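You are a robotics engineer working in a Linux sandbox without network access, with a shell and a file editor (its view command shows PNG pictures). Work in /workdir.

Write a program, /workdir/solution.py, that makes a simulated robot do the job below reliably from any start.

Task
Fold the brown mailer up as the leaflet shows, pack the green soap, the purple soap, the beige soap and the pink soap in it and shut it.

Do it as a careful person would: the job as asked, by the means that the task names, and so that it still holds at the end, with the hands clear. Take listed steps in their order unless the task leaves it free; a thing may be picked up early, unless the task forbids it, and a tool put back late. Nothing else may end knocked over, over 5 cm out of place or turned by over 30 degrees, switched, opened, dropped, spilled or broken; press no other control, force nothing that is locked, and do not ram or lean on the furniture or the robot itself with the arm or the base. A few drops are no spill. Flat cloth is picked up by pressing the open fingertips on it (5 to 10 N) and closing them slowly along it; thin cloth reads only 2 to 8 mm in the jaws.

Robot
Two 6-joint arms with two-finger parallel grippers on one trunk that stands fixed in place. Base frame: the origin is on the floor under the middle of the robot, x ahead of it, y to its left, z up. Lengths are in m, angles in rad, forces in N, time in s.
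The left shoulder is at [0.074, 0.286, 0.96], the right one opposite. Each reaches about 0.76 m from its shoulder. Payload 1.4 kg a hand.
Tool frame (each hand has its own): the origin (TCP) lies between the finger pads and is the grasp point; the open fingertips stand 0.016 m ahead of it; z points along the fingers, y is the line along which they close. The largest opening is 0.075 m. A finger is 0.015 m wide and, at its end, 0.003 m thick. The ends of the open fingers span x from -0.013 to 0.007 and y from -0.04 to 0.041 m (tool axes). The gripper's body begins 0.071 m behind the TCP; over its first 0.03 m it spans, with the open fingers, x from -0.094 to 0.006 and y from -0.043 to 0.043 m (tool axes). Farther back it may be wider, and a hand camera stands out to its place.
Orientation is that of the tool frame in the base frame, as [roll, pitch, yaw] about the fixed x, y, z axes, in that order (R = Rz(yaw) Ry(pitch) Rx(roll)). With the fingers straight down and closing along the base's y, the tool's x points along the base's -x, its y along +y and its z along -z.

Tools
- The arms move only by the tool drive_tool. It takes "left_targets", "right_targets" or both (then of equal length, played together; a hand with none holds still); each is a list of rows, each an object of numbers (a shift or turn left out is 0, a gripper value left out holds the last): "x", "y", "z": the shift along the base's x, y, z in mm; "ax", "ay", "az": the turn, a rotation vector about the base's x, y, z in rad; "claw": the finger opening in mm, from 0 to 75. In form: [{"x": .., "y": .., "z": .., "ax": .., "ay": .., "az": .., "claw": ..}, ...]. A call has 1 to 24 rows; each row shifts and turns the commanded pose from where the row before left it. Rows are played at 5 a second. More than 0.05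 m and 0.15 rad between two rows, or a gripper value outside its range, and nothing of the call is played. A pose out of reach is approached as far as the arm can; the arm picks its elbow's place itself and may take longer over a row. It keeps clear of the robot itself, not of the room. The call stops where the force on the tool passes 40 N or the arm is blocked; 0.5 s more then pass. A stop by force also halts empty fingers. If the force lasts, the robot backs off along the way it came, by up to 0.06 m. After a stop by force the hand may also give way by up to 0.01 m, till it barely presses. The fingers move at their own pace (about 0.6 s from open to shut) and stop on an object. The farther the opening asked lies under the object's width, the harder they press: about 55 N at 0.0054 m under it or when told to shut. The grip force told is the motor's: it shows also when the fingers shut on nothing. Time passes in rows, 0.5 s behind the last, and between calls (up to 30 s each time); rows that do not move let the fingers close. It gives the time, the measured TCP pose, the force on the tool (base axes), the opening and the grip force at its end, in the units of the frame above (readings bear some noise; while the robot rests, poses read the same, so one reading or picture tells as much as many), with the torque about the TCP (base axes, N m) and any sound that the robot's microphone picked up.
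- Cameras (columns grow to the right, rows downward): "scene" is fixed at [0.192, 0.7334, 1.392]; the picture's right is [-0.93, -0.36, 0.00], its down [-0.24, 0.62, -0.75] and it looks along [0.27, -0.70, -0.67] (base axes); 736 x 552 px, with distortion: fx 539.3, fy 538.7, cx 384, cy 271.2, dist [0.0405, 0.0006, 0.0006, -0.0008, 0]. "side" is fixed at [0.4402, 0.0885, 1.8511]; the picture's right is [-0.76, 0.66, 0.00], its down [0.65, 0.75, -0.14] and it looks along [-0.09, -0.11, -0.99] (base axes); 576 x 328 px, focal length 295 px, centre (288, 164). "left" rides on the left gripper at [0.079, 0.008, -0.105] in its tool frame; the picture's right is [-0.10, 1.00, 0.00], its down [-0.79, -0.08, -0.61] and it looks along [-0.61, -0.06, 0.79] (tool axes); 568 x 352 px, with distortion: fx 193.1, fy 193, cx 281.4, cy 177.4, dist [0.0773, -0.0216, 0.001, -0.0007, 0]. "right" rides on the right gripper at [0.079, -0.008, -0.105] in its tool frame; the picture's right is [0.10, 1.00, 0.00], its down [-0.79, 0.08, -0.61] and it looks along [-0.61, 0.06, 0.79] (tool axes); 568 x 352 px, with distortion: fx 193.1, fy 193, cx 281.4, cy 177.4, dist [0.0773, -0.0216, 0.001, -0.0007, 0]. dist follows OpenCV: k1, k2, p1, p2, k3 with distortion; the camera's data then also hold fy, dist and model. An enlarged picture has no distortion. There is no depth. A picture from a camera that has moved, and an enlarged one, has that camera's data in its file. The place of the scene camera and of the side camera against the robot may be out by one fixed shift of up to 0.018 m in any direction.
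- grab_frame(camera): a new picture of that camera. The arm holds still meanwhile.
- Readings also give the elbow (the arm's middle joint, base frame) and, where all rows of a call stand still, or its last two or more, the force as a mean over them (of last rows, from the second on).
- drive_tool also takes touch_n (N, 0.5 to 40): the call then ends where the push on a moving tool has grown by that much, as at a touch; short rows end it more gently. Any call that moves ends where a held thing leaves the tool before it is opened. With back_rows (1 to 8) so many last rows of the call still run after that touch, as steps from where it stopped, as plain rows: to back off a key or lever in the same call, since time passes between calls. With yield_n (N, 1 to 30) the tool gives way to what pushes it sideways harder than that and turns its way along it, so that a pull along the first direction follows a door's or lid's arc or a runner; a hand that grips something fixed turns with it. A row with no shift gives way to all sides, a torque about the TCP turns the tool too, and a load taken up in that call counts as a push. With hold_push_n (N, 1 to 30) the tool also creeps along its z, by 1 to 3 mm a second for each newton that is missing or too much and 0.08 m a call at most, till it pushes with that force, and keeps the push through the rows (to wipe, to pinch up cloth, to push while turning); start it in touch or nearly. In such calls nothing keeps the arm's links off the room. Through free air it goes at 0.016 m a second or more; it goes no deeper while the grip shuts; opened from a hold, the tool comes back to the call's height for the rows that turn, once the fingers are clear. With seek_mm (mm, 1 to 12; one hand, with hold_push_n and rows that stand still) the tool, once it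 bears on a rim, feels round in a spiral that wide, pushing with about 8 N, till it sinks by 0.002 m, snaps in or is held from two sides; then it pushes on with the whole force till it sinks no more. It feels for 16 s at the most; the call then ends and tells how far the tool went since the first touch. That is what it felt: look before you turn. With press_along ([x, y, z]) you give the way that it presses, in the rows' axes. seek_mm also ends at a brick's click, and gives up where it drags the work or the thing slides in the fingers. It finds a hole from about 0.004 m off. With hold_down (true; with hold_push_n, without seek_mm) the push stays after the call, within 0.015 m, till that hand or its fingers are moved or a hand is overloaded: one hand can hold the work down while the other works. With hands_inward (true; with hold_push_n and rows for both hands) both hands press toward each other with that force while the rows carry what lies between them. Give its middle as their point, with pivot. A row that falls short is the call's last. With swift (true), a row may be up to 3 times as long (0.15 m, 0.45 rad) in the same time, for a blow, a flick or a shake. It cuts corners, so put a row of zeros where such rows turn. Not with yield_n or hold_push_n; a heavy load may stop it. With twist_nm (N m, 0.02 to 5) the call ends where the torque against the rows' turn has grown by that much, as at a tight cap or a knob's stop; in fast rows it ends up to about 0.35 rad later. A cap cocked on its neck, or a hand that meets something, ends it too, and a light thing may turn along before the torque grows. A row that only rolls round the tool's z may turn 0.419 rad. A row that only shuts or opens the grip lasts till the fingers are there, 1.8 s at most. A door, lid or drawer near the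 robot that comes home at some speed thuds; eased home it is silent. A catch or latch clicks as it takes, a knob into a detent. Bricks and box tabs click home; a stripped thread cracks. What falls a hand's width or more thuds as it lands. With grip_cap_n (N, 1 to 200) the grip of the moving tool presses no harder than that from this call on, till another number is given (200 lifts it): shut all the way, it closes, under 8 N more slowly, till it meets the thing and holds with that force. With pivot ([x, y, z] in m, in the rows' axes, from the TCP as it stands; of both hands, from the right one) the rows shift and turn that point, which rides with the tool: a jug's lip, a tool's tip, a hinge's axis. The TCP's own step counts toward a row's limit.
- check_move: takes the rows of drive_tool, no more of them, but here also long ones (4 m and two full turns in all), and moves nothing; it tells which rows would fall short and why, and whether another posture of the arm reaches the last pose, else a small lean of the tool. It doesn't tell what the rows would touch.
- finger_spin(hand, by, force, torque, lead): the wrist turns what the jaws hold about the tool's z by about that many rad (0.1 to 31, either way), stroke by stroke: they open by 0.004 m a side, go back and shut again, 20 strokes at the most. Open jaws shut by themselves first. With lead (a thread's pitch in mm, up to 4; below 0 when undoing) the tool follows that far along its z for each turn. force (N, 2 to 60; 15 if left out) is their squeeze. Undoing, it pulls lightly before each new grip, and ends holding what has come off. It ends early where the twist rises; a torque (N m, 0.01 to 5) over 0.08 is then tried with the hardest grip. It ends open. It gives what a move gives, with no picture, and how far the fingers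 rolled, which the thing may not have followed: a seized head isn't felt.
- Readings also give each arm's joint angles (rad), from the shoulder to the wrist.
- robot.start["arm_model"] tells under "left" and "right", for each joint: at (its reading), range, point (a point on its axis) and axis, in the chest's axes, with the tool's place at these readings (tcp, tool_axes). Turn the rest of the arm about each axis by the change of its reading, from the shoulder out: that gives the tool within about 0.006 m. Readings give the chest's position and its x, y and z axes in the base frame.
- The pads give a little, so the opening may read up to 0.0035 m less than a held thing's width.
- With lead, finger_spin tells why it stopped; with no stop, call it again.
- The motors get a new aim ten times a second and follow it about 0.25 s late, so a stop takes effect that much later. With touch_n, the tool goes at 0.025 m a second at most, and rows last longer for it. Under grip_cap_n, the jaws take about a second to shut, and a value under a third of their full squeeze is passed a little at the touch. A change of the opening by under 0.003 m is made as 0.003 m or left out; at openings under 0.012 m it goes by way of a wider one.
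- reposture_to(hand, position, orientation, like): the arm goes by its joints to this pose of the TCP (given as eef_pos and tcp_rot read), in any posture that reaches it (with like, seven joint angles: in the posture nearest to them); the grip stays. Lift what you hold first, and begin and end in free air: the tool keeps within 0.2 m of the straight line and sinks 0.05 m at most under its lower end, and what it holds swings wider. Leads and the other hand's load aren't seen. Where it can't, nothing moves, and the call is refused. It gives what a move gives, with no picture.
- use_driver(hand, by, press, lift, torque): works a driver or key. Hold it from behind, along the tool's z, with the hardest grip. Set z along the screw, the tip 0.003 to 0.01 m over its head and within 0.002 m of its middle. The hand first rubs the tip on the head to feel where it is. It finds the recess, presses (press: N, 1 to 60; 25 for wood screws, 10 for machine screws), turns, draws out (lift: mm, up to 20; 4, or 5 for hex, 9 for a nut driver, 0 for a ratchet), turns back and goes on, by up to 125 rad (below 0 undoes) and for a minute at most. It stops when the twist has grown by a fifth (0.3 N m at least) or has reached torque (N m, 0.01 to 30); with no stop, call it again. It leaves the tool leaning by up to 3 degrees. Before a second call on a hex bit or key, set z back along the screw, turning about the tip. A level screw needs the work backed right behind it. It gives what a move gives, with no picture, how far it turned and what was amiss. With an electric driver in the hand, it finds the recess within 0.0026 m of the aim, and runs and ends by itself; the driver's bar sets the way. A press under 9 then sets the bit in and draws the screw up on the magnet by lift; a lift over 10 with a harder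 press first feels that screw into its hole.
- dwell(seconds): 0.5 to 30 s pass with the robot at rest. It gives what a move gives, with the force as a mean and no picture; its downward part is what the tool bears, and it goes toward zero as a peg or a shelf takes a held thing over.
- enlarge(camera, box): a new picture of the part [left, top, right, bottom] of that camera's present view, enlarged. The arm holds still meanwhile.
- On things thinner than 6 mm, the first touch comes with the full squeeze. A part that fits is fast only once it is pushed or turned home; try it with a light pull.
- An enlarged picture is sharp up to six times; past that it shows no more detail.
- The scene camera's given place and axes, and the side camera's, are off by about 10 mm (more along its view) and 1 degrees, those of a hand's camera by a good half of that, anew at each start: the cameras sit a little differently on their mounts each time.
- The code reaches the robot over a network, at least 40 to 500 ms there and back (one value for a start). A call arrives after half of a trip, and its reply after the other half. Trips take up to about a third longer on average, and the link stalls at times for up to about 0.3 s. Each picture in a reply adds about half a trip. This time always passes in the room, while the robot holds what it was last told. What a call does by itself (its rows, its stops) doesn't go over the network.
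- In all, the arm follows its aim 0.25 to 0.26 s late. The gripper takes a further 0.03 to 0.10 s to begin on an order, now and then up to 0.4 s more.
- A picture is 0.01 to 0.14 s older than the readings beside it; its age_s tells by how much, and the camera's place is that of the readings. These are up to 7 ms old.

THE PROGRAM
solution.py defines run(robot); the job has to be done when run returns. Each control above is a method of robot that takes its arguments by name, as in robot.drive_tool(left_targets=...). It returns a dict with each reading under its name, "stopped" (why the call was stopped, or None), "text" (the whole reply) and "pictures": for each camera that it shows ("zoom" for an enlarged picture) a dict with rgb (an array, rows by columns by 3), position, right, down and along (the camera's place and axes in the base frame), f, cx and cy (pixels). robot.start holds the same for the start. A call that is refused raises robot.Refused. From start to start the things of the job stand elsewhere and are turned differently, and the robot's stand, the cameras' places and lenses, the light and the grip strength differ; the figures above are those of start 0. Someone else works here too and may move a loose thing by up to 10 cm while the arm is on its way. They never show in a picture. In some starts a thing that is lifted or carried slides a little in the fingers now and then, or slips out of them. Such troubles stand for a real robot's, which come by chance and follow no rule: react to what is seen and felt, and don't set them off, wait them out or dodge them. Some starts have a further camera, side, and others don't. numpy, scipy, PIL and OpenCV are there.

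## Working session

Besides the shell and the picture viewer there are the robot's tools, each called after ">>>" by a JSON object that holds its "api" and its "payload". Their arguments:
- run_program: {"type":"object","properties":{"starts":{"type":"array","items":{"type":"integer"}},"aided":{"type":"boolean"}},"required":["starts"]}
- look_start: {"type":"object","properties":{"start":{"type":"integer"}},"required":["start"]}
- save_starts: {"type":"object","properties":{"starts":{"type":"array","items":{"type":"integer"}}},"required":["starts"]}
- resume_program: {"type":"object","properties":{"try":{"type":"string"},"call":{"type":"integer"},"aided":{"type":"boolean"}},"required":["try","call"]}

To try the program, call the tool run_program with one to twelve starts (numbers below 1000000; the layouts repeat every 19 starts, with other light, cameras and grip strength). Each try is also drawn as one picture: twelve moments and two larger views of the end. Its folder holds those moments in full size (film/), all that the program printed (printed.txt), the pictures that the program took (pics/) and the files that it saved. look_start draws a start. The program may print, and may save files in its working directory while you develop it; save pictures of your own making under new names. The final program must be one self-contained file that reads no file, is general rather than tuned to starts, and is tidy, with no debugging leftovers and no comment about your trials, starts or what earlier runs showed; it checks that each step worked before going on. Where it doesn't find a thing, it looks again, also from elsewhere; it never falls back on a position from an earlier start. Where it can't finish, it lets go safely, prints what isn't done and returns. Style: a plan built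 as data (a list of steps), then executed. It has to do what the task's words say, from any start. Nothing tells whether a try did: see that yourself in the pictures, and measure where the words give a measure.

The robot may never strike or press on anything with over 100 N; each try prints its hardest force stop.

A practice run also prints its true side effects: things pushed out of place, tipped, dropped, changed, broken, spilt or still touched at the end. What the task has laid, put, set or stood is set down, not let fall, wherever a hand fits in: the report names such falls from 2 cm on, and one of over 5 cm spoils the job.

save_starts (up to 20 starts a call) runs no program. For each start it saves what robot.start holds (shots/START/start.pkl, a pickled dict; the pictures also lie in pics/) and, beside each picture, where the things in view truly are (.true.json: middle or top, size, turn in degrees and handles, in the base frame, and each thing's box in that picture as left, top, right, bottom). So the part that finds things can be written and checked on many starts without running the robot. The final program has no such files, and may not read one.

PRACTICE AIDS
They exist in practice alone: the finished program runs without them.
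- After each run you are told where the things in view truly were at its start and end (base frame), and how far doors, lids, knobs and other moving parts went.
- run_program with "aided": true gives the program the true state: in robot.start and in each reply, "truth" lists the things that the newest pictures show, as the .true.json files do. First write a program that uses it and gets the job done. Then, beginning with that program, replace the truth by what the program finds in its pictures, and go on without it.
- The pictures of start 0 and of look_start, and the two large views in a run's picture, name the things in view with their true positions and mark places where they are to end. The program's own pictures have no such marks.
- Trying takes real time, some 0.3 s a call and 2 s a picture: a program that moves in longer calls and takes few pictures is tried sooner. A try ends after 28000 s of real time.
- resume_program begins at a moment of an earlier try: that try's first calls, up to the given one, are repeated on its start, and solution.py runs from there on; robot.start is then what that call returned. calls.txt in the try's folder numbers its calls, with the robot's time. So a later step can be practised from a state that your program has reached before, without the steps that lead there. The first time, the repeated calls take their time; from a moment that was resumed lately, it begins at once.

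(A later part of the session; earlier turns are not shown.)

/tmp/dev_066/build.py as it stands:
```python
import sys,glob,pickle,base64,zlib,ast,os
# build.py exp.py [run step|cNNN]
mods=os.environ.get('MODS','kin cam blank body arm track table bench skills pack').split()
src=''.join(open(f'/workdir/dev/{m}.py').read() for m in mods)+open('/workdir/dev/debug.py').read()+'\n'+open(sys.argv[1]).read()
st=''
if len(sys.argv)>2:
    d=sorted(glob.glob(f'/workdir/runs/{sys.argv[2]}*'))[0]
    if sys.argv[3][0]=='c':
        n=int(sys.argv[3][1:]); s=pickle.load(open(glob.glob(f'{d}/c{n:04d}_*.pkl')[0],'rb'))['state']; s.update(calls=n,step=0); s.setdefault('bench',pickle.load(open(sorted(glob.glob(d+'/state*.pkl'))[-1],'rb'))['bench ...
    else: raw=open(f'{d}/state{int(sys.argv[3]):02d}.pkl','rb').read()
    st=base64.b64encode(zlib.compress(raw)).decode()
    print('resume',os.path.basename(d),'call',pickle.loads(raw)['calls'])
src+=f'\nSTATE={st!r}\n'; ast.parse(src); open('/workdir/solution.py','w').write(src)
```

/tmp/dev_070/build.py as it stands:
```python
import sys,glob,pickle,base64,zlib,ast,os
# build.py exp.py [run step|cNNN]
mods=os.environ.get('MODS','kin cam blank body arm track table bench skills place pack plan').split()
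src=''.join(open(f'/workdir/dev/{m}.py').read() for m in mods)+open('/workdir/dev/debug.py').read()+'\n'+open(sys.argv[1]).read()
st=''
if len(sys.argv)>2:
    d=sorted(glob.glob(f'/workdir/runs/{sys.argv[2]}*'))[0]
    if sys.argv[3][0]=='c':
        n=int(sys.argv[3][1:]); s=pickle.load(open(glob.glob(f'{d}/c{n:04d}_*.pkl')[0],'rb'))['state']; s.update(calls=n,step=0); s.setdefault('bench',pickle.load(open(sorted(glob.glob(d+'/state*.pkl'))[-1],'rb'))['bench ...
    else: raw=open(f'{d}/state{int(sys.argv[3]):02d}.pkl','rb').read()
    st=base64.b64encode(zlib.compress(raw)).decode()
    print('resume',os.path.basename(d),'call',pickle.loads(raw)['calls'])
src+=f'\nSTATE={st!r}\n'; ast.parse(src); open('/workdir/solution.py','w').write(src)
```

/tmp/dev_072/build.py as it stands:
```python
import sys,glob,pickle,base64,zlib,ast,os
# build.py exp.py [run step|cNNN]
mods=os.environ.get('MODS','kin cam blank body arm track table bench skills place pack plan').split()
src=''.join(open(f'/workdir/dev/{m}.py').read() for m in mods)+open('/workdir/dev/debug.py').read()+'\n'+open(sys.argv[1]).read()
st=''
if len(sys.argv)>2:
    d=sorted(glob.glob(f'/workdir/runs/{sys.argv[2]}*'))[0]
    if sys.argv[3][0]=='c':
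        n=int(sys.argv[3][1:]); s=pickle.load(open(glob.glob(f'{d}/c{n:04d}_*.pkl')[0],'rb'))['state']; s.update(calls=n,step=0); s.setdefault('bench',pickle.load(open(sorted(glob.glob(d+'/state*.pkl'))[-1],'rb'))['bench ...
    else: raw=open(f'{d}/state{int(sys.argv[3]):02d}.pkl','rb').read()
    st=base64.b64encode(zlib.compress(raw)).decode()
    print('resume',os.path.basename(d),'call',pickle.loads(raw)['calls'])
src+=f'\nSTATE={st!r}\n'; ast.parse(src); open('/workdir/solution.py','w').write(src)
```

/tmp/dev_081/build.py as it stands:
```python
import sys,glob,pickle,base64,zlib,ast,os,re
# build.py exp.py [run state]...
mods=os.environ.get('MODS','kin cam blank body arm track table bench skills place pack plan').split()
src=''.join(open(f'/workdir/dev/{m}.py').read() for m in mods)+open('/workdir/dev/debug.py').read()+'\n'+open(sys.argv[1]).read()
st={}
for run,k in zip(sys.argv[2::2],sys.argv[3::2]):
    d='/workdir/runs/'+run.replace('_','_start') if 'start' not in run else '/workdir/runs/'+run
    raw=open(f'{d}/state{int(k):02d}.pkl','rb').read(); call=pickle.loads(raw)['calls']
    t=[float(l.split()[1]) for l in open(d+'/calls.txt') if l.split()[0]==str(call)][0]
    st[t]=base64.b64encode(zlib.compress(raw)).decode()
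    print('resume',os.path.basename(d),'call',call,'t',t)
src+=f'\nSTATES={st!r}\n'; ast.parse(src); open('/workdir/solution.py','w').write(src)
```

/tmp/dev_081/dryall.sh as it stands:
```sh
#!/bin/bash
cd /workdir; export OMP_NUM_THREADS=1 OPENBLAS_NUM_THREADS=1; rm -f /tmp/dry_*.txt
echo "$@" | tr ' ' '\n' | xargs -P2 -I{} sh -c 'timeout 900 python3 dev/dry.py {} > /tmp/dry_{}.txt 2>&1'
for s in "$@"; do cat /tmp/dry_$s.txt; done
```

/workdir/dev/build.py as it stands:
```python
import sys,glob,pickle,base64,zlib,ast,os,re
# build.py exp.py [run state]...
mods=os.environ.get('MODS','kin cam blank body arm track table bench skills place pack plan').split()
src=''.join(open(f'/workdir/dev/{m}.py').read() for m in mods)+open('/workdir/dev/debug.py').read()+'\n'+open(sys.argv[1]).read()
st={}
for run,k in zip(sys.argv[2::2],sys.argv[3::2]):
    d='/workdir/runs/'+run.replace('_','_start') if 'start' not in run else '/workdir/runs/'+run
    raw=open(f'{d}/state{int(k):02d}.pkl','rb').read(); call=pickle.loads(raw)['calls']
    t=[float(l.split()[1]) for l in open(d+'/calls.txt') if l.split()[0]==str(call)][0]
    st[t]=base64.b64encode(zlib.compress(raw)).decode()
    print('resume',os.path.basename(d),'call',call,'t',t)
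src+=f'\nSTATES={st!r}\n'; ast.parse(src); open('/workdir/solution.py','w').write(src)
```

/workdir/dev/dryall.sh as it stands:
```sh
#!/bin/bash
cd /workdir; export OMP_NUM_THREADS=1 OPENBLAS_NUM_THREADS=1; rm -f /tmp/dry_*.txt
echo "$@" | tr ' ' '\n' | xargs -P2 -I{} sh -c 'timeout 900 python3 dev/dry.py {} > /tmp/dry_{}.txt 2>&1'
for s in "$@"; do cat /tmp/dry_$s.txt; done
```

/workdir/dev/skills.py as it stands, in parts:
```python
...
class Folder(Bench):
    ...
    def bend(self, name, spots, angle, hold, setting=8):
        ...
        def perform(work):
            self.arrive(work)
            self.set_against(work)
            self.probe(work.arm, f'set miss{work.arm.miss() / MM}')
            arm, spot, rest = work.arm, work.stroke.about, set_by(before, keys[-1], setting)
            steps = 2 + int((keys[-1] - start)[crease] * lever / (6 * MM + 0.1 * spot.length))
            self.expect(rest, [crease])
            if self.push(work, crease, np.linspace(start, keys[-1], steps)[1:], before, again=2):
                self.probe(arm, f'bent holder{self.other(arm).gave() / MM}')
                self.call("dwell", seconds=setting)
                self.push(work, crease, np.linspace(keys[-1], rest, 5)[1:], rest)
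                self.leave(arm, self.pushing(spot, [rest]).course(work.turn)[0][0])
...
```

```bash
cd /workdir && sed -i 's/lever \/ (6 \* MM + 0.1 \* spot.length)/lever \/ (6 * MM + 0.06 * spot.length)/' dev/skills.py && timeout 560 dev/dryall.sh 6 7 13 15 3 14
```

```text
L6: 1Pb 2 3C(42,16,-87)Pb 4PB 5H 6b 7B 8b 9B 10s 11s 12S 13S 14T 15C(46,18,-77)T 16T 17tC(46,12,-67)t 18b 19C(44,10,-97)B 20t 21C(46,12,-67)S 22t ok
L7: 1Pb 2C(37,22,-33)Pb 3 4PB 5C(37,18,-23)T 6C(41,24,-53)b 7C(43,26,-73)B 8b 9C(43,18,-93)B 10C(45,18,-73)s 11s 12S 13S 14C(45,16,-43)t 15t 16T 17T 18C(43,16,-93)b 19B 20t 21C(45,14,-23)S 22t ok
L13: 1Pb 2C(44,21,-86)Pb 3 4PB 5C(48,19,-26)T 6C(46,13,-116)b 7B 8b 9B 10c(44,13,-86)s 11s 12S 13S 14C(46,11,-56)t 15t 16tt 17tt 18b 19C(44,11,-86)B 20t 21C(46,11,-56)S 22t ok
L15: 1PPb 2C(43,14,-95)b 3 4PB 5c(43,14,-75)H 6b 7B 8b 9C(43,6,-85)B 10s 11s 12S 13S 14t 15t 16t 17t 18b 19B 20t 21C(45,8,-45)S 22t ok
L3: 1Pb 2 3Pb 4C(40,18,-112)PB 5C(46,18,-52)T 6b 7C(40,22,-102)B 8b 9B 10C(40,16,-82)s 11s 12S 13S 14t 15t 16C(42,14,-52)t 17t 18b 19C(42,14,-82)B 20t 21C(42,14,-52)S 22t ok
L14: 1Pb 2 3C(34,13,-52)Pb 4PB 5c(36,7,-32)T 6C(44,5,-72)b 7B 8b 9B 10s 11s 12S 13S 14t 15tt 16tt 17T 18b 19C(44,11,-92)B 20t 21C(40,9,-42)S 22t ok
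```

```bash
cd /workdir && echo "DBG.stop=99; DBG.notes=1" > /tmp/e.py; python3 dev/build.py /tmp/e.py
```

```text
(no output)
```

>>> {"api": "run_program", "payload": {"starts": [25,26,32,33,34,37,30,41,39,42,47,48], "aided": true}}

```text
start 25: the program ran to its end; ended at 2322 s after 1325 calls; force stops 0; side effects: none; picture: runs/085_start25/film.png
truly, at the start (base frame, m): brown mailer middle [0.479, 0.381, 0.741], turned -87.0 degrees; green soap middle [0.525, -0.14, 0.754], turned 38.0 degrees; brown mailer inside top [0.483, 0.381, 0.743], turned -87.0 degrees; purple soap middle [0.582, -0.087, 0.754], turned 41.0 degrees; beige soap middle [0.476, -0.087, 0.754], turned 44.0 degrees; pink soap middle [0.533, -0.034, 0.754], turned 47.0 degrees; brown mailer right front ear middle [0.402, 0.268, 0.741], turned to -0.0 degrees (shut 90.0, open 0.0); brown mailer front wall middle [0.396, 0.377, 0.741], turned to 0.0 degrees (shut 90.0, open 0.0); brown mailer right wall top middle [0.485, 0.238, 0.741], turned to 0.0 degrees (shut 90.0, open 0.0); brown mailer right outer wall middle [0.484, 0.267, 0.741], turned to -0.0 degrees (shut 90.0, open 0.0); brown mailer right inner wall middle [0.486, 0.21, 0.741], turned to 0.0 degrees (shut 90.0, open 0.0); brown mailer right back ear middle [0.564, 0.276, 0.741], turned to -0.0 degrees (shut 90.0, open 0.0); brown mailer left front ear middle [0.393, 0.486, 0.741], turned to -0.0 degrees (shut 90.0, open 0.0); brown mailer back wall middle [0.561, 0.384, 0.741], turned to -0.0 degrees (shut 90.0, open 0.0); brown mailer left outer wall middle [0.474, 0.494, 0.741], turned to -0.0 degrees (shut 90.0, open 0.0); brown mailer left wall top middle [0.472, 0.523, 0.741], turned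 to 0.0 degrees (shut 90.0, open 0.0)
truly, at the end (base frame, m): brown mailer middle [0.465, 0.126, 0.741], turned -56.0 degrees; green soap middle [0.467, 0.167, 0.752], turned 123.0 degrees; brown mailer inside top [0.468, 0.128, 0.742], turned -56.0 degrees; purple soap middle [0.5, 0.114, 0.752], turned 122.0 degrees; beige soap middle [0.428, 0.143, 0.752], turned 123.0 degrees; pink soap middle [0.461, 0.084, 0.752], turned -57.0 degrees; brown mailer left wall top middle [0.418, 0.196, 0.794], turned to 86.3 degrees (shut 90.0, open 0.0); brown mailer left back ear middle [0.444, 0.213, 0.766], turned to 89.5 degrees (shut 90.0, open 0.0); brown mailer left outer wall middle [0.416, 0.198, 0.768], turned to 89.5 degrees (shut 90.0, open 0.0); brown mailer left inner wall middle [0.42, 0.193, 0.768], turned to 92.9 degrees (shut 90.0, open 0.0); brown mailer left lid wing middle [0.422, 0.19, 0.772], turned to 88.8 degrees (shut 90.0, open 0.0); brown mailer left front ear middle [0.391, 0.178, 0.766], turned to 89.5 degrees (shut 90.0, open 0.0); brown mailer lid middle [0.466, 0.126, 0.792], turned to 91.5 degrees (shut 90.0, open 0.0); brown mailer back wall middle [0.511, 0.157, 0.768], turned to 90.8 degrees (shut 90.0, open 0.0); brown mailer tuck flap middle [0.42, 0.096, 0.766], turned to 88.0 degrees (shut 90.0, open 0.0); brown mailer front wall middle [0.418, 0.094, 0.767], turned to 89.5 degrees (shut 90.0, open 0.0)
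truly, parts that move: brown mailer right front ear turns from 90 (shut) to 0 (open) degrees: -0 at the start, -27.7 to 146.8 on the way, 89.5 at the end; brown mailer front wall turns from 90 (shut) to 0 (open) degrees: 0 at the start, 0 to 147.3 on the way, 89.5 at the end; brown mailer right wall top turns from 90 (shut) to 0 (open) degrees: 0 at the start, 0 to 100.3 on the way, 85.8 at the end; brown mailer right outer wall turns from 90 (shut) to 0 (open) degrees: -0 at the start, -0 to 90.5 on the way, 89.5 at the end; brown mailer right inner wall turns from 90 (shut) to 0 (open) degrees: 0 at the start, 0 to 98.8 on the way, 93.4 at the end; brown mailer right back ear turns from 90 (shut) to 0 (open) degrees: -0 at the start, -0 to 144.2 on the way, 89.5 at the end; brown mailer left front ear turns from 90 (shut) to 0 (open) degrees: -0 at the start, -27.6 to 146.9 on the way, 89.5 at the end; brown mailer back wall turns from 90 (shut) to 0 (open) degrees: -0 at the start, -0.1 to 91.2 on the way, 90.8 at the end
OK t2322 real4400  0 1pppppcb 2 3cb 4b 5h 6b 7b 8b 9b 10cii 11r 12i 13r!r!r!r 14t!!t 15ct 16t 17tct 18b 19cb 20t 21cs 22t

start 26: the program ran to its end; ended at 82 s after 66 calls; force stops 0; side effects: none; picture: runs/085_start26/film.png
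truly, at the start (base frame, m): brown mailer middle [0.286, 0.258, 0.741], turned -103.0 degrees; green soap middle [0.457, -0.007, 0.754], turned 168.0 degrees; brown mailer inside top [0.289, 0.257, 0.742], turned -103.0 degrees; purple soap middle [0.38, 0.003, 0.754], turned 171.0 degrees; beige soap middle [0.448, -0.079, 0.754], turned 174.0 degrees; pink soap middle [0.371, -0.069, 0.754], turned 177.0 degrees; brown mailer left back ear middle [0.389, 0.346, 0.741], turned to 0.0 degrees (shut 90.0, open 0.0); brown mailer left outer wall middle [0.311, 0.369, 0.741], turned to -0.0 degrees (shut 90.0, open 0.0); brown mailer left wall top middle [0.317, 0.397, 0.741], turned to 0.0 degrees (shut 90.0, open 0.0); brown mailer back wall middle [0.366, 0.24, 0.741], turned to -0.0 degrees (shut 90.0, open 0.0); brown mailer left inner wall middle [0.324, 0.425, 0.741], turned to 0.0 degrees (shut 90.0, open 0.0); brown mailer left lid wing middle [0.468, 0.315, 0.741], turned to 0.0 degrees (shut 90.0, open 0.0); brown mailer lid middle [0.445, 0.222, 0.741], turned to -0.0 degrees (shut 90.0, open 0.0); brown mailer left front ear middle [0.231, 0.382, 0.741], turned to -0.0 degrees (shut 90.0, open 0.0); brown mailer front wall middle [0.205, 0.277, 0.741], turned to 0.0 degrees (shut 90.0, open 0.0); brown mailer right back ear middle [0.34, 0.134, 0.741], turned to 0.0 degrees (shut 90.0, open 0.0)
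truly, at the end (base frame, m): brown mailer middle [0.286, 0.258, 0.741], turned -103.0 degrees; green soap middle [0.457, -0.007, 0.754], turned 168.0 degrees; brown mailer inside top [0.289, 0.257, 0.742], turned -103.0 degrees; purple soap middle [0.38, 0.003, 0.754], turned 171.0 degrees; beige soap middle [0.448, -0.079, 0.754], turned 174.0 degrees; pink soap middle [0.371, -0.069, 0.754], turned 177.0 degrees; brown mailer left inner wall middle [0.324, 0.425, 0.741], turned to 0.0 degrees (shut 90.0, open 0.0); brown mailer left wall top middle [0.317, 0.397, 0.741], turned to 0.0 degrees (shut 90.0, open 0.0); brown mailer left outer wall middle [0.311, 0.369, 0.741], turned to -0.0 degrees (shut 90.0, open 0.0); brown mailer left back ear middle [0.389, 0.346, 0.741], turned to 0.0 degrees (shut 90.0, open 0.0); brown mailer left front ear middle [0.231, 0.382, 0.741], turned to -0.0 degrees (shut 90.0, open 0.0); brown mailer left lid wing middle [0.468, 0.315, 0.741], turned to 0.0 degrees (shut 90.0, open 0.0); brown mailer back wall middle [0.366, 0.24, 0.741], turned to -0.0 degrees (shut 90.0, open 0.0); brown mailer front wall middle [0.205, 0.277, 0.741], turned to 0.0 degrees (shut 90.0, open 0.0); brown mailer lid middle [0.445, 0.222, 0.741], turned to -0.0 degrees (shut 90.0, open 0.0); pink face cloth middle [0.56, 0.744, 0.758], its own corners [[0.535, 0.76, 0.743], [0.434, 0.736, 0.745], [0.474, 0.719, 0.763], [0.63, 0.666, 0.743]], 36% lying open
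truly, parts that move: brown mailer left back ear turns from 90 (shut) to 0 (open) degrees: 0 at the start, 0 to 0 on the way, 0 at the end; brown mailer left outer wall turns from 90 (shut) to 0 (open) degrees: -0 at the start, -0 to -0 on the way, -0 at the end; brown mailer left wall top turns from 90 (shut) to 0 (open) degrees: 0 at the start, 0 to 0 on the way, 0 at the end; brown mailer back wall turns from 90 (shut) to 0 (open) degrees: -0 at the start, -0 to -0 on the way, -0 at the end; brown mailer left inner wall turns from 90 (shut) to 0 (open) degrees: 0 at the start, 0 to 0 on the way, 0 at the end; brown mailer left lid wing turns from 90 (shut) to 0 (open) degrees: 0 at the start, 0 to 0 on the way, 0 at the end; brown mailer lid turns from 90 (shut) to 0 (open) degrees: -0 at the start, -0 to -0 on the way, -0 at the end; brown mailer left front ear turns from 90 (shut) to 0 (open) degrees: -0 at the start, -0 to -0 on the way, -0 at the end
FAIL t82 real112  0!!

start 32: the program ran to its end; ended at 2405 s after 1273 calls; force stops 0; side effects: none; picture: runs/085_start32/film.png
truly, at the start (base frame, m): brown mailer middle [0.482, 0.269, 0.741], turned -96.0 degrees; green soap middle [0.527, -0.05, 0.754], turned -55.0 degrees; brown mailer inside top [0.486, 0.268, 0.742], turned -96.0 degrees; purple soap middle [0.577, -0.11, 0.754], turned -52.0 degrees; beige soap middle [0.583, -0.004, 0.754], turned -49.0 degrees; pink soap middle [0.633, -0.064, 0.754], turned -46.0 degrees; brown mailer right front ear middle [0.39, 0.169, 0.741], turned to -0.0 degrees (shut 90.0, open 0.0); brown mailer front wall middle [0.401, 0.278, 0.741], turned to 0.0 degrees (shut 90.0, open 0.0); brown mailer right wall top middle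 [0.467, 0.127, 0.741], turned to 0.0 degrees (shut 90.0, open 0.0); brown mailer right outer wall middle [0.47, 0.156, 0.741], turned to -0.0 degrees (shut 90.0, open 0.0); brown mailer right inner wall middle [0.463, 0.098, 0.741], turned to 0.0 degrees (shut 90.0, open 0.0); brown mailer right back ear middle [0.551, 0.151, 0.741], turned to 0.0 degrees (shut 90.0, open 0.0); brown mailer left front ear middle [0.414, 0.386, 0.741], turned to -0.0 degrees (shut 90.0, open 0.0); brown mailer back wall middle [0.564, 0.259, 0.741], turned to -0.0 degrees (shut 90.0, open 0.0); brown mailer left outer wall middle [0.495, 0.381, 0.741], turned to -0.0 degrees (shut 90.0, open 0.0); brown mailer left wall top middle [0.498, 0.41, 0.741], turned to 0.0 degrees (shut 90.0, open 0.0)
truly, at the end (base frame, m): brown mailer middle [0.465, 0.114, 0.741], turned -61.0 degrees; green soap middle [0.472, 0.156, 0.752], turned -59.0 degrees; brown mailer inside top [0.469, 0.116, 0.742], turned -61.0 degrees; purple soap middle [0.502, 0.103, 0.752], turned -60.0 degrees; beige soap middle [0.427, 0.129, 0.752], turned -63.0 degrees; pink soap middle [0.633, -0.064, 0.754], turned -46.0 degrees; brown mailer left lid wing middle [0.469, 0.227, 0.85], turned to 0.1 degrees (shut 90.0, open 0.0); brown mailer left wall top middle [0.424, 0.188, 0.794], turned to 85.5 degrees (shut 90.0, open 0.0); brown mailer left back ear middle [0.452, 0.203, 0.766], turned to 89.5 degrees (shut 90.0, open 0.0); brown mailer left outer wall middle [0.423, 0.19, 0.768], turned to 89.5 degrees (shut 90.0, open 0.0); brown mailer left inner wall middle [0.426, 0.185, 0.768], turned to 93.7 degrees (shut 90.0, open 0.0); brown mailer left front ear middle [0.397, 0.173, 0.766], turned to 89.5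 degrees (shut 90.0, open 0.0); brown mailer tuck flap middle [0.517, 0.143, 0.926], turned to -0.0 degrees (shut 90.0, open 0.0); brown mailer lid middle [0.516, 0.142, 0.849], turned to -0.6 degrees (shut 90.0, open 0.0); brown mailer back wall middle [0.515, 0.142, 0.768], turned to 89.6 degrees (shut 90.0, open 0.0); brown mailer front wall middle [0.416, 0.087, 0.767], turned to 90.2 degrees (shut 90.0, open 0.0)
truly, parts that move: brown mailer right front ear turns from 90 (shut) to 0 (open) degrees: -0 at the start, -29.2 to 150.3 on the way, 89.5 at the end; brown mailer front wall turns from 90 (shut) to 0 (open) degrees: 0 at the start, 0 to 148.4 on the way, 90.2 at the end; brown mailer right wall top turns from 90 (shut) to 0 (open) degrees: 0 at the start, -0.5 to 100.2 on the way, 86 at the end; brown mailer right outer wall turns from 90 (shut) to 0 (open) degrees: -0 at the start, -2 to 91.1 on the way, 89.5 at the end; brown mailer right inner wall turns from 90 (shut) to 0 (open) degrees: 0 at the start, -0.3 to 98.5 on the way, 93.2 at the end; brown mailer right back ear turns from 90 (shut) to 0 (open) degrees: 0 at the start, 0 to 145.2 on the way, 89.5 at the end; brown mailer left front ear turns from 90 (shut) to 0 (open) degrees: -0 at the start, -28.7 to 148.2 on the way, 89.5 at the end; brown mailer back wall turns from 90 (shut) to 0 (open) degrees: -0 at the start, -0.1 to 89.6 on the way, 89.6 at the end
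FAIL t2405 real4370  0 1pbb 2 3cpb 4pb 5chct 6b 7b 8bb 9bb 10ci 11r 12i 13r 14ct 15t 16ctct!!!!!!!

start 33: the program ran to its end; ended at 1179 s after 684 calls; force stops 0; side effects: none; picture: runs/085_start33/film.png
truly, at the start (base frame, m): brown mailer middle [0.382, 0.208, 0.741], turned -12.0 degrees; green soap middle [0.376, -0.126, 0.754], turned 112.0 degrees; brown mailer inside top [0.383, 0.212, 0.742], turned -12.0 degrees; purple soap middle [0.341, -0.056, 0.754], turned 115.0 degrees; beige soap middle [0.311, -0.158, 0.754], turned 118.0 degrees; pink soap middle [0.276, -0.088, 0.754], turned 121.0 degrees; green soap tray middle [0.326, -0.107, 0.745], turned 116.0 degrees; brown mailer left front ear middle [0.258, 0.152, 0.741], turned to -0.0 degrees (shut 90.0, open 0.0); brown mailer left outer wall middle [0.271, 0.233, 0.741], turned to -0.0 degrees (shut 90.0, open 0.0); brown mailer left wall top middle [0.242, 0.239, 0.741], turned to 0.0 degrees (shut 90.0, open 0.0); brown mailer front wall middle [0.364, 0.128, 0.741], turned to 0.0 degrees (shut 90.0, open 0.0); brown mailer left inner wall middle [0.215, 0.245, 0.741], turned to 0.0 degrees (shut 90.0, open 0.0); brown mailer left back ear middle [0.293, 0.311, 0.741], turned to 0.0 degrees (shut 90.0, open 0.0); brown mailer back wall middle [0.399, 0.289, 0.741], turned to -0.0 degrees (shut 90.0, open 0.0); brown mailer right front ear middle [0.471, 0.106, 0.741], turned to -0.0 degrees (shut 90.0, open 0.0); brown mailer right outer wall middle [0.493, 0.184, 0.741], turned to -0.0 degrees (shut 90.0, open 0.0)
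truly, at the end (base frame, m): brown mailer middle [0.399, 0.092, 0.741], turned -63.0 degrees; green soap middle [0.376, -0.126, 0.754], turned 112.0 degrees; brown mailer inside top [0.403, 0.094, 0.743], turned -63.0 degrees; purple soap middle [0.341, -0.056, 0.754], turned 115.0 degrees; beige soap middle [0.311, -0.158, 0.754], turned 118.0 degrees; pink soap middle [0.276, -0.088, 0.754], turned 121.0 degrees; brown mailer left lid wing middle [0.48, 0.241, 0.812], turned to 0.2 degrees (shut 90.0, open 0.0); brown mailer left inner wall middle [0.322, 0.244, 0.741], turned to -0.0 degrees (shut 90.0, open 0.0); brown mailer left wall top middle [0.335, 0.219, 0.741], turned to -0.0 degrees (shut 90.0, open 0.0); brown mailer left back ear middle [0.413, 0.195, 0.776], turned to 85.1 degrees (shut 90.0, open 0.0); brown mailer left outer wall middle [0.348, 0.193, 0.741], turned to 0.1 degrees (shut 90.0, open 0.0); brown mailer left front ear middle [0.329, 0.153, 0.769], turned to 84.7 degrees (shut 90.0, open 0.0); brown mailer tuck flap middle [0.575, 0.181, 0.862], turned to -0.0 degrees (shut 90.0, open 0.0); brown mailer lid middle [0.522, 0.154, 0.811], turned to -0.4 degrees (shut 90.0, open 0.0); pink face cloth middle [0.61, 0.694, 0.758], its own corners [[0.585, 0.71, 0.743], [0.484, 0.686, 0.745], [0.524, 0.669, 0.763], [0.68, 0.616, 0.743]], 36% lying open; brown mailer back wall middle [0.467, 0.126, 0.759], turned to 40.9 degrees (shut 90.0, open 0.0)
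truly, parts that move: brown mailer left front ear turns from 90 (shut) to 0 (open) degrees: -0 at the start, -12 to 143.6 on the way, 84.7 at the end; brown mailer left outer wall turns from 90 (shut) to 0 (open) degrees: -0 at the start, -0 to 0.8 on the way, 0.1 at the end; brown mailer left wall top turns from 90 (shut) to 0 (open) degrees: 0 at the start, 0 to 0 on the way, -0 at the end; brown mailer front wall turns from 90 (shut) to 0 (open) degrees: 0 at the start, 0 to 141.8 on the way, 83 at the end; brown mailer left inner wall turns from 90 (shut) to 0 (open) degrees: 0 at the start, 0 to 0 on the way, -0 at the end; brown mailer left back ear turns from 90 (shut) to 0 (open) degrees: 0 at the start, 0 to 144.8 on the way, 85.1 at the end; brown mailer back wall turns from 90 (shut) to 0 (open) degrees: -0 at the start, -0 to 83.1 on the way, 40.9 at the end; brown mailer right front ear turns from 90 (shut) to 0 (open) degrees: -0 at the start, -12.2 to 142.2 on the way, 64.8 at the end
FAIL t1179 real2664  0 1ppb 2 3cppb 4pb 5ht 6b 7b 8bcbbbb

start 34: the program ran to its end; ended at 1930 s after 1056 calls; force stops 0; side effects: none; picture: runs/085_start34/film.png
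truly, at the start (base frame, m): brown mailer middle [0.487, 0.257, 0.741], turned -115.0 degrees; green soap middle [0.554, -0.214, 0.754], turned 86.0 degrees; brown mailer inside top [0.491, 0.255, 0.742], turned -115.0 degrees; purple soap middle [0.552, -0.136, 0.754], turned 89.0 degrees; beige soap middle [0.482, -0.215, 0.754], turned 92.0 degrees; pink soap middle [0.48, -0.137, 0.754], turned 95.0 degrees; brown mailer right front ear middle [0.368, 0.192, 0.741], turned to -0.0 degrees (shut 90.0, open 0.0); brown mailer right outer wall middle [0.44, 0.154, 0.741], turned to -0.0 degrees (shut 90.0, open 0.0); brown mailer right wall top middle [0.428, 0.127, 0.741], turned to 0.0 degrees (shut 90.0, open 0.0); brown mailer right inner wall middle [0.416, 0.101, 0.741], turned to 0.0 degrees (shut 90.0, open 0.0); brown mailer front wall middle [0.413, 0.291, 0.741], turned to 0.0 degrees (shut 90.0, open 0.0); brown mailer right back ear middle [0.516, 0.124, 0.741], turned to 0.0 degrees (shut 90.0, open 0.0); brown mailer back wall middle [0.563, 0.223, 0.741], turned to -0.0 degrees (shut 90.0, open 0.0); brown mailer left front ear middle [0.459, 0.39, 0.741], turned to -0.0 degrees (shut 90.0, open 0.0); brown mailer left outer wall middle [0.535, 0.36, 0.741], turned to -0.0 degrees (shut 90.0, open 0.0); brown mailer right lid wing middle [0.598, 0.101, 0.741], turned to 0.0 degrees (shut 90.0, open 0.0)
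truly, at the end (base frame, m): brown mailer middle [0.453, 0.075, 0.741], turned -42.0 degrees; green soap middle [0.441, 0.118, 0.752], turned 140.0 degrees; brown mailer inside top [0.456, 0.078, 0.742], turned -42.0 degrees; purple soap middle [0.489, 0.074, 0.752], turned 141.0 degrees; beige soap middle [0.414, 0.081, 0.752], turned 139.0 degrees; pink soap middle [0.46, 0.035, 0.752], turned 139.0 degrees; brown mailer left back ear middle [0.411, 0.155, 0.766], turned to 89.5 degrees (shut 90.0, open 0.0); brown mailer left wall top middle [0.39, 0.131, 0.794], turned to 83.3 degrees (shut 90.0, open 0.0); brown mailer left outer wall middle [0.388, 0.133, 0.768], turned to 89.5 degrees (shut 90.0, open 0.0); brown mailer left inner wall middle [0.393, 0.129, 0.769], turned to 96.4 degrees (shut 90.0, open 0.0); brown mailer left lid wing middle [0.395, 0.127, 0.772], turned to 88.2 degrees (shut 90.0, open 0.0); green soap tray middle [0.517, -0.175, 0.745], turned 91.0 degrees; brown mailer left front ear middle [0.369, 0.108, 0.766], turned to 89.5 degrees (shut 90.0, open 0.0); brown mailer back wall middle [0.491, 0.117, 0.768], turned to 90.8 degrees (shut 90.0, open 0.0); brown mailer lid middle [0.454, 0.076, 0.792], turned to 91.5 degrees (shut 90.0, open 0.0)
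truly, parts that move: brown mailer right front ear turns from 90 (shut) to 0 (open) degrees: -0 at the start, -25.4 to 152.1 on the way, 89.5 at the end; brown mailer right outer wall turns from 90 (shut) to 0 (open) degrees: -0 at the start, -0 to 91.2 on the way, 89.5 at the end; brown mailer right wall top turns from 90 (shut) to 0 (open) degrees: 0 at the start, 0 to 99.7 on the way, 86.2 at the end; brown mailer right inner wall turns from 90 (shut) to 0 (open) degrees: 0 at the start, 0 to 106 on the way, 93 at the end; brown mailer front wall turns from 90 (shut) to 0 (open) degrees: 0 at the start, 0 to 146.4 on the way, 89.6 at the end; brown mailer right back ear turns from 90 (shut) to 0 (open) degrees: 0 at the start, 0 to 147.8 on the way, 89.5 at the end; brown mailer back wall turns from 90 (shut) to 0 (open) degrees: -0 at the start, -0.1 to 91.2 on the way, 90.8 at the end; brown mailer left front ear turns from 90 (shut) to 0 (open) degrees: -0 at the start, -25.1 to 144.2 on the way, 89.5 at the end
OK t1930 real3921  0 1ppb 2cb 3 4pb 5ch 6b 7b 8b 9cb 10i 11r 12i 13r 14t! 15t 16ct 17t 18cb 19b 20t 21cs 22t

start 37: the program ran to its end; ended at 2484 s after 1296 calls; force stops 2, the hardest at 46 N; side effects: none; picture: runs/085_start37/film.png
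truly, at the start (base frame, m): brown mailer middle [0.42, 0.261, 0.741], turned -108.0 degrees; green soap middle [0.527, -0.079, 0.754], turned -14.0 degrees; brown mailer inside top [0.424, 0.26, 0.742], turned -108.0 degrees; purple soap middle [0.604, -0.092, 0.754], turned -11.0 degrees; beige soap middle [0.539, -0.008, 0.754], turned -8.0 degrees; pink soap middle [0.616, -0.021, 0.754], turned -5.0 degrees; brown mailer right front ear middle [0.31, 0.182, 0.741], turned to -0.0 degrees (shut 90.0, open 0.0); brown mailer right wall top middle [0.377, 0.125, 0.741], turned to 0.0 degrees (shut 90.0, open 0.0); brown mailer right outer wall middle [0.385, 0.153, 0.741], turned to -0.0 degrees (shut 90.0, open 0.0); brown mailer right inner wall middle [0.368, 0.098, 0.741], turned to 0.0 degrees (shut 90.0, open 0.0); brown mailer front wall middle [0.342, 0.286, 0.741], turned to 0.0 degrees (shut 90.0, open 0.0); brown mailer right back ear middle [0.464, 0.133, 0.741], turned to 0.0 degrees (shut 90.0, open 0.0); brown mailer back wall middle [0.499, 0.236, 0.741], turned to -0.0 degrees (shut 90.0, open 0.0); brown mailer left front ear middle [0.376, 0.39, 0.741], turned to -0.0 degrees (shut 90.0, open 0.0); brown mailer right lid wing middle [0.548, 0.119, 0.741], turned to 0.0 degrees (shut 90.0, open 0.0); brown mailer left outer wall middle [0.455, 0.369, 0.741], turned to -0.0 degrees (shut 90.0, open 0.0)
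truly, at the end (base frame, m): brown mailer middle [0.403, 0.078, 0.741], turned -36.0 degrees; green soap middle [0.383, 0.119, 0.752], turned -33.0 degrees; purple soap middle [0.437, 0.08, 0.752], turned -32.0 degrees; beige soap middle [0.362, 0.077, 0.752], turned -37.0 degrees; pink soap middle [0.414, 0.04, 0.752], turned 144.0 degrees; brown mailer left back ear middle [0.353, 0.153, 0.766], turned to 89.5 degrees (shut 90.0, open 0.0); brown mailer left wall top middle [0.334, 0.128, 0.794], turned to 84.3 degrees (shut 90.0, open 0.0); brown mailer left outer wall middle [0.332, 0.129, 0.768], turned to 89.5 degrees (shut 90.0, open 0.0); brown mailer left inner wall middle [0.337, 0.126, 0.769], turned to 94.8 degrees (shut 90.0, open 0.0); brown mailer left lid wing middle [0.34, 0.123, 0.772], turned to 89.6 degrees (shut 90.0, open 0.0); brown mailer back wall middle [0.436, 0.123, 0.768], turned to 90.8 degrees (shut 90.0, open 0.0); brown mailer left front ear middle [0.316, 0.102, 0.766], turned to 89.5 degrees (shut 90.0, open 0.0); brown mailer lid middle [0.403, 0.079, 0.792], turned to 91.5 degrees (shut 90.0, open 0.0)
truly, parts that move: brown mailer right front ear turns from 90 (shut) to 0 (open) degrees: -0 at the start, -27.7 to 147.5 on the way, 89.5 at the end; brown mailer right wall top turns from 90 (shut) to 0 (open) degrees: 0 at the start, 0 to 101.3 on the way, 84.1 at the end; brown mailer right outer wall turns from 90 (shut) to 0 (open) degrees: -0 at the start, -0 to 90.5 on the way, 89.5 at the end; brown mailer right inner wall turns from 90 (shut) to 0 (open) degrees: 0 at the start, 0 to 107.3 on the way, 95 at the end; brown mailer front wall turns from 90 (shut) to 0 (open) degrees: 0 at the start, 0 to 147.7 on the way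, 89.5 at the end; brown mailer right back ear turns from 90 (shut) to 0 (open) degrees: 0 at the start, 0 to 146.2 on the way, 89.5 at the end; brown mailer back wall turns from 90 (shut) to 0 (open) degrees: -0 at the start, -0 to 91.3 on the way, 90.8 at the end; brown mailer left front ear turns from 90 (shut) to 0 (open) degrees: -0 at the start, -27.7 to 156 on the way, 89.5 at the end
OK t2483 real4783  0 1ppbb 2 3pcpb 4ppb 5h 6cb 7b 8b!b!b 9b 10ci 11cr 12i 13r 14ct 15tt 16tt 17tt 18cb 19b 20t 21cs 22t

start 30: the program ran to its end; ended at 1781 s after 1081 calls; force stops 0; side effects: none; picture: runs/085_start30/film.png
truly, at the start (base frame, m): brown mailer middle [0.373, 0.154, 0.741], turned -109.0 degrees; green soap middle [0.428, -0.239, 0.754], turned 149.0 degrees; brown mailer inside top [0.377, 0.152, 0.742], turned -109.0 degrees; purple soap middle [0.358, -0.204, 0.754], turned 152.0 degrees; beige soap middle [0.396, -0.303, 0.754], turned 155.0 degrees; pink soap middle [0.326, -0.269, 0.754], turned 158.0 degrees; brown mailer right outer wall middle [0.337, 0.046, 0.741], turned to -0.0 degrees (shut 90.0, open 0.0); brown mailer right front ear middle [0.261, 0.077, 0.741], turned to -0.0 degrees (shut 90.0, open 0.0); brown mailer right wall top middle [0.327, 0.019, 0.741], turned to 0.0 degrees (shut 90.0, open 0.0); brown mailer front wall middle [0.295, 0.18, 0.741], turned to 0.0 degrees (shut 90.0, open 0.0); brown mailer right inner wall middle [0.318, -0.008, 0.741], turned to 0.0 degrees (shut 90.0, open 0.0); brown mailer right back ear middle [0.415, 0.024, 0.741], turned to 0.0 degrees (shut 90.0, open 0.0); brown mailer back wall middle [0.451, 0.127, 0.741], turned to -0.0 degrees (shut 90.0, open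 0.0); green soap tray middle [0.377, -0.254, 0.745], turned 154.0 degrees; brown mailer left outer wall middle [0.41, 0.261, 0.741], turned to -0.0 degrees (shut 90.0, open 0.0); brown mailer left front ear middle [0.332, 0.283, 0.741], turned to -0.0 degrees (shut 90.0, open 0.0)
truly, at the end (base frame, m): brown mailer middle [0.427, 0.091, 0.741], turned -34.0 degrees; green soap middle [0.417, 0.14, 0.752], turned 146.0 degrees; brown mailer inside top [0.429, 0.095, 0.742], turned -34.0 degrees; purple soap middle [0.467, 0.096, 0.752], turned 148.0 degrees; beige soap middle [0.392, 0.106, 0.752], turned 145.0 degrees; pink soap middle [0.437, 0.05, 0.752], turned 144.0 degrees; green soap tray middle [0.379, -0.255, 0.745], turned 153.0 degrees; pink face cloth middle [0.61, 0.594, 0.758], its own corners [[0.585, 0.61, 0.743], [0.484, 0.586, 0.745], [0.524, 0.569, 0.763], [0.68, 0.516, 0.743]], 36% lying open; brown mailer left back ear middle [0.375, 0.164, 0.766], turned to 89.5 degrees (shut 90.0, open 0.0); brown mailer left wall top middle [0.357, 0.138, 0.794], turned to 84.4 degrees (shut 90.0, open 0.0); brown mailer left outer wall middle [0.355, 0.14, 0.768], turned to 89.5 degrees (shut 90.0, open 0.0); brown mailer left inner wall middle [0.36, 0.136, 0.769], turned to 94.8 degrees (shut 90.0, open 0.0); brown mailer left lid wing middle [0.363, 0.134, 0.772], turned to 91.0 degrees (shut 90.0, open 0.0); brown mailer back wall middle [0.458, 0.138, 0.768], turned to 90.8 degrees (shut 90.0, open 0.0); brown mailer left front ear middle [0.339, 0.112, 0.766], turned to 89.5 degrees (shut 90.0, open 0.0); brown mailer lid middle [0.428, 0.092, 0.792], turned to 91.5 degrees (shut 90.0, open 0.0)
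truly, parts that move: brown mailer right outer wall turns from 90 (shut) to 0 (open) degrees: -0 at the start, -0.2 to 90.6 on the way, 89.5 at the end; brown mailer right front ear turns from 90 (shut) to 0 (open) degrees: -0 at the start, -7.8 to 145.2 on the way, 89.5 at the end; brown mailer right wall top turns from 90 (shut) to 0 (open) degrees: 0 at the start, -0.1 to 98.9 on the way, 84.4 at the end; brown mailer front wall turns from 90 (shut) to 0 (open) degrees: 0 at the start, 0 to 139.6 on the way, 89.4 at the end; brown mailer right inner wall turns from 90 (shut) to 0 (open) degrees: 0 at the start, 0 to 104.2 on the way, 94.8 at the end; brown mailer right back ear turns from 90 (shut) to 0 (open) degrees: 0 at the start, 0 to 145.2 on the way, 89.5 at the end; brown mailer back wall turns from 90 (shut) to 0 (open) degrees: -0 at the start, -0.4 to 91.4 on the way, 90.8 at the end; brown mailer left outer wall turns from 90 (shut) to 0 (open) degrees: -0 at the start, -0 to 90.5 on the way, 89.5 at the end
OK t1781 real3693  0 1ppb 2 3pb 4cpb 5h 6b 7b 8b 9b 10ci 11rs 12i 13r 14ct 15t 16t 17t 18cb 19b 20t 21cs 22t

start 41: the program ran to its end; ended at 38 s after 28 calls; force stops 0; side effects: none; picture: runs/085_start41/film.png
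truly, at the start (base frame, m): brown mailer middle [0.464, 0.264, 0.741], turned -112.0 degrees; green soap middle [0.506, -0.086, 0.754], turned 122.0 degrees; brown mailer inside top [0.468, 0.262, 0.742], turned -112.0 degrees; purple soap middle [0.46, -0.022, 0.754], turned 125.0 degrees; beige soap middle [0.448, -0.128, 0.754], turned 128.0 degrees; pink soap middle [0.402, -0.065, 0.754], turned 131.0 degrees; brown mailer right front ear middle [0.349, 0.192, 0.741], turned to -0.0 degrees (shut 90.0, open 0.0); brown mailer right inner wall middle [0.401, 0.104, 0.741], turned to 0.0 degrees (shut 90.0, open 0.0); brown mailer right wall top middle [0.412, 0.131, 0.741], turned to 0.0 degrees (shut 90.0, open 0.0); brown mailer right outer wall middle [0.422, 0.158, 0.741], turned to -0.0 degrees (shut 90.0, open 0.0); brown mailer front wall middle [0.388, 0.294, 0.741], turned to 0.0 degrees (shut 90.0, open 0.0); brown mailer right back ear middle [0.499, 0.133, 0.741], turned to 0.0 degrees (shut 90.0, open 0.0); brown mailer back wall middle [0.541, 0.233, 0.741], turned to -0.0 degrees (shut 90.0, open 0.0); green soap tray middle [0.454, -0.075, 0.745], turned 126.0 degrees; brown mailer left front ear middle [0.429, 0.394, 0.741], turned to -0.0 degrees (shut 90.0, open 0.0); brown mailer right lid wing middle [0.582, 0.113, 0.741], turned to 0.0 degrees (shut 90.0, open 0.0)
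truly, at the end (base frame, m): brown mailer middle [0.464, 0.264, 0.741], turned -112.0 degrees; green soap middle [0.506, -0.086, 0.754], turned 122.0 degrees; brown mailer inside top [0.468, 0.262, 0.742], turned -112.0 degrees; purple soap middle [0.46, -0.022, 0.754], turned 125.0 degrees; beige soap middle [0.448, -0.128, 0.754], turned 128.0 degrees; pink soap middle [0.402, -0.065, 0.754], turned 131.0 degrees; brown mailer right outer wall middle [0.422, 0.158, 0.741], turned to -0.0 degrees (shut 90.0, open 0.0); brown mailer front wall middle [0.388, 0.294, 0.741], turned to 0.0 degrees (shut 90.0, open 0.0); brown mailer back wall middle [0.541, 0.233, 0.741], turned to -0.0 degrees (shut 90.0, open 0.0); brown mailer right front ear middle [0.349, 0.192, 0.741], turned to -0.0 degrees (shut 90.0, open 0.0); brown mailer right wall top middle [0.412, 0.131, 0.741], turned to 0.0 degrees (shut 90.0, open 0.0); brown mailer right back ear middle [0.499, 0.133, 0.741], turned to 0.0 degrees (shut 90.0, open 0.0); brown mailer right inner wall middle [0.401, 0.104, 0.741], turned to 0.0 degrees (shut 90.0, open 0.0); brown mailer left outer wall middle [0.506, 0.369, 0.741], turned to -0.0 degrees (shut 90.0, open 0.0); brown mailer left front ear middle [0.429, 0.394, 0.741], turned to -0.0 degrees (shut 90.0, open 0.0); brown mailer left back ear middle [0.579, 0.335, 0.741], turned to 0.0 degrees (shut 90.0, open 0.0)
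truly, parts that move: brown mailer right front ear turns from 90 (shut) to 0 (open) degrees: -0 at the start, -0 to -0 on the way, -0 at the end; brown mailer right inner wall turns from 90 (shut) to 0 (open) degrees: 0 at the start, 0 to 0 on the way, 0 at the end; brown mailer right wall top turns from 90 (shut) to 0 (open) degrees: 0 at the start, 0 to 0 on the way, 0 at the end; brown mailer right outer wall turns from 90 (shut) to 0 (open) degrees: -0 at the start, -0 to -0 on the way, -0 at the end; brown mailer front wall turns from 90 (shut) to 0 (open) degrees: 0 at the start, 0 to 0 on the way, 0 at the end; brown mailer right back ear turns from 90 (shut) to 0 (open) degrees: 0 at the start, 0 to 0 on the way, 0 at the end; brown mailer back wall turns from 90 (shut) to 0 (open) degrees: -0 at the start, -0 to -0 on the way, -0 at the end; brown mailer left front ear turns from 90 (shut) to 0 (open) degrees: -0 at the start, -0 to -0 on the way, -0 at the end
FAIL t38 real70  0!!

start 39: the program ran to its end; ended at 1095 s after 569 calls; force stops 3, the hardest at 46 N; side effects: none; picture: runs/085_start39/film.png
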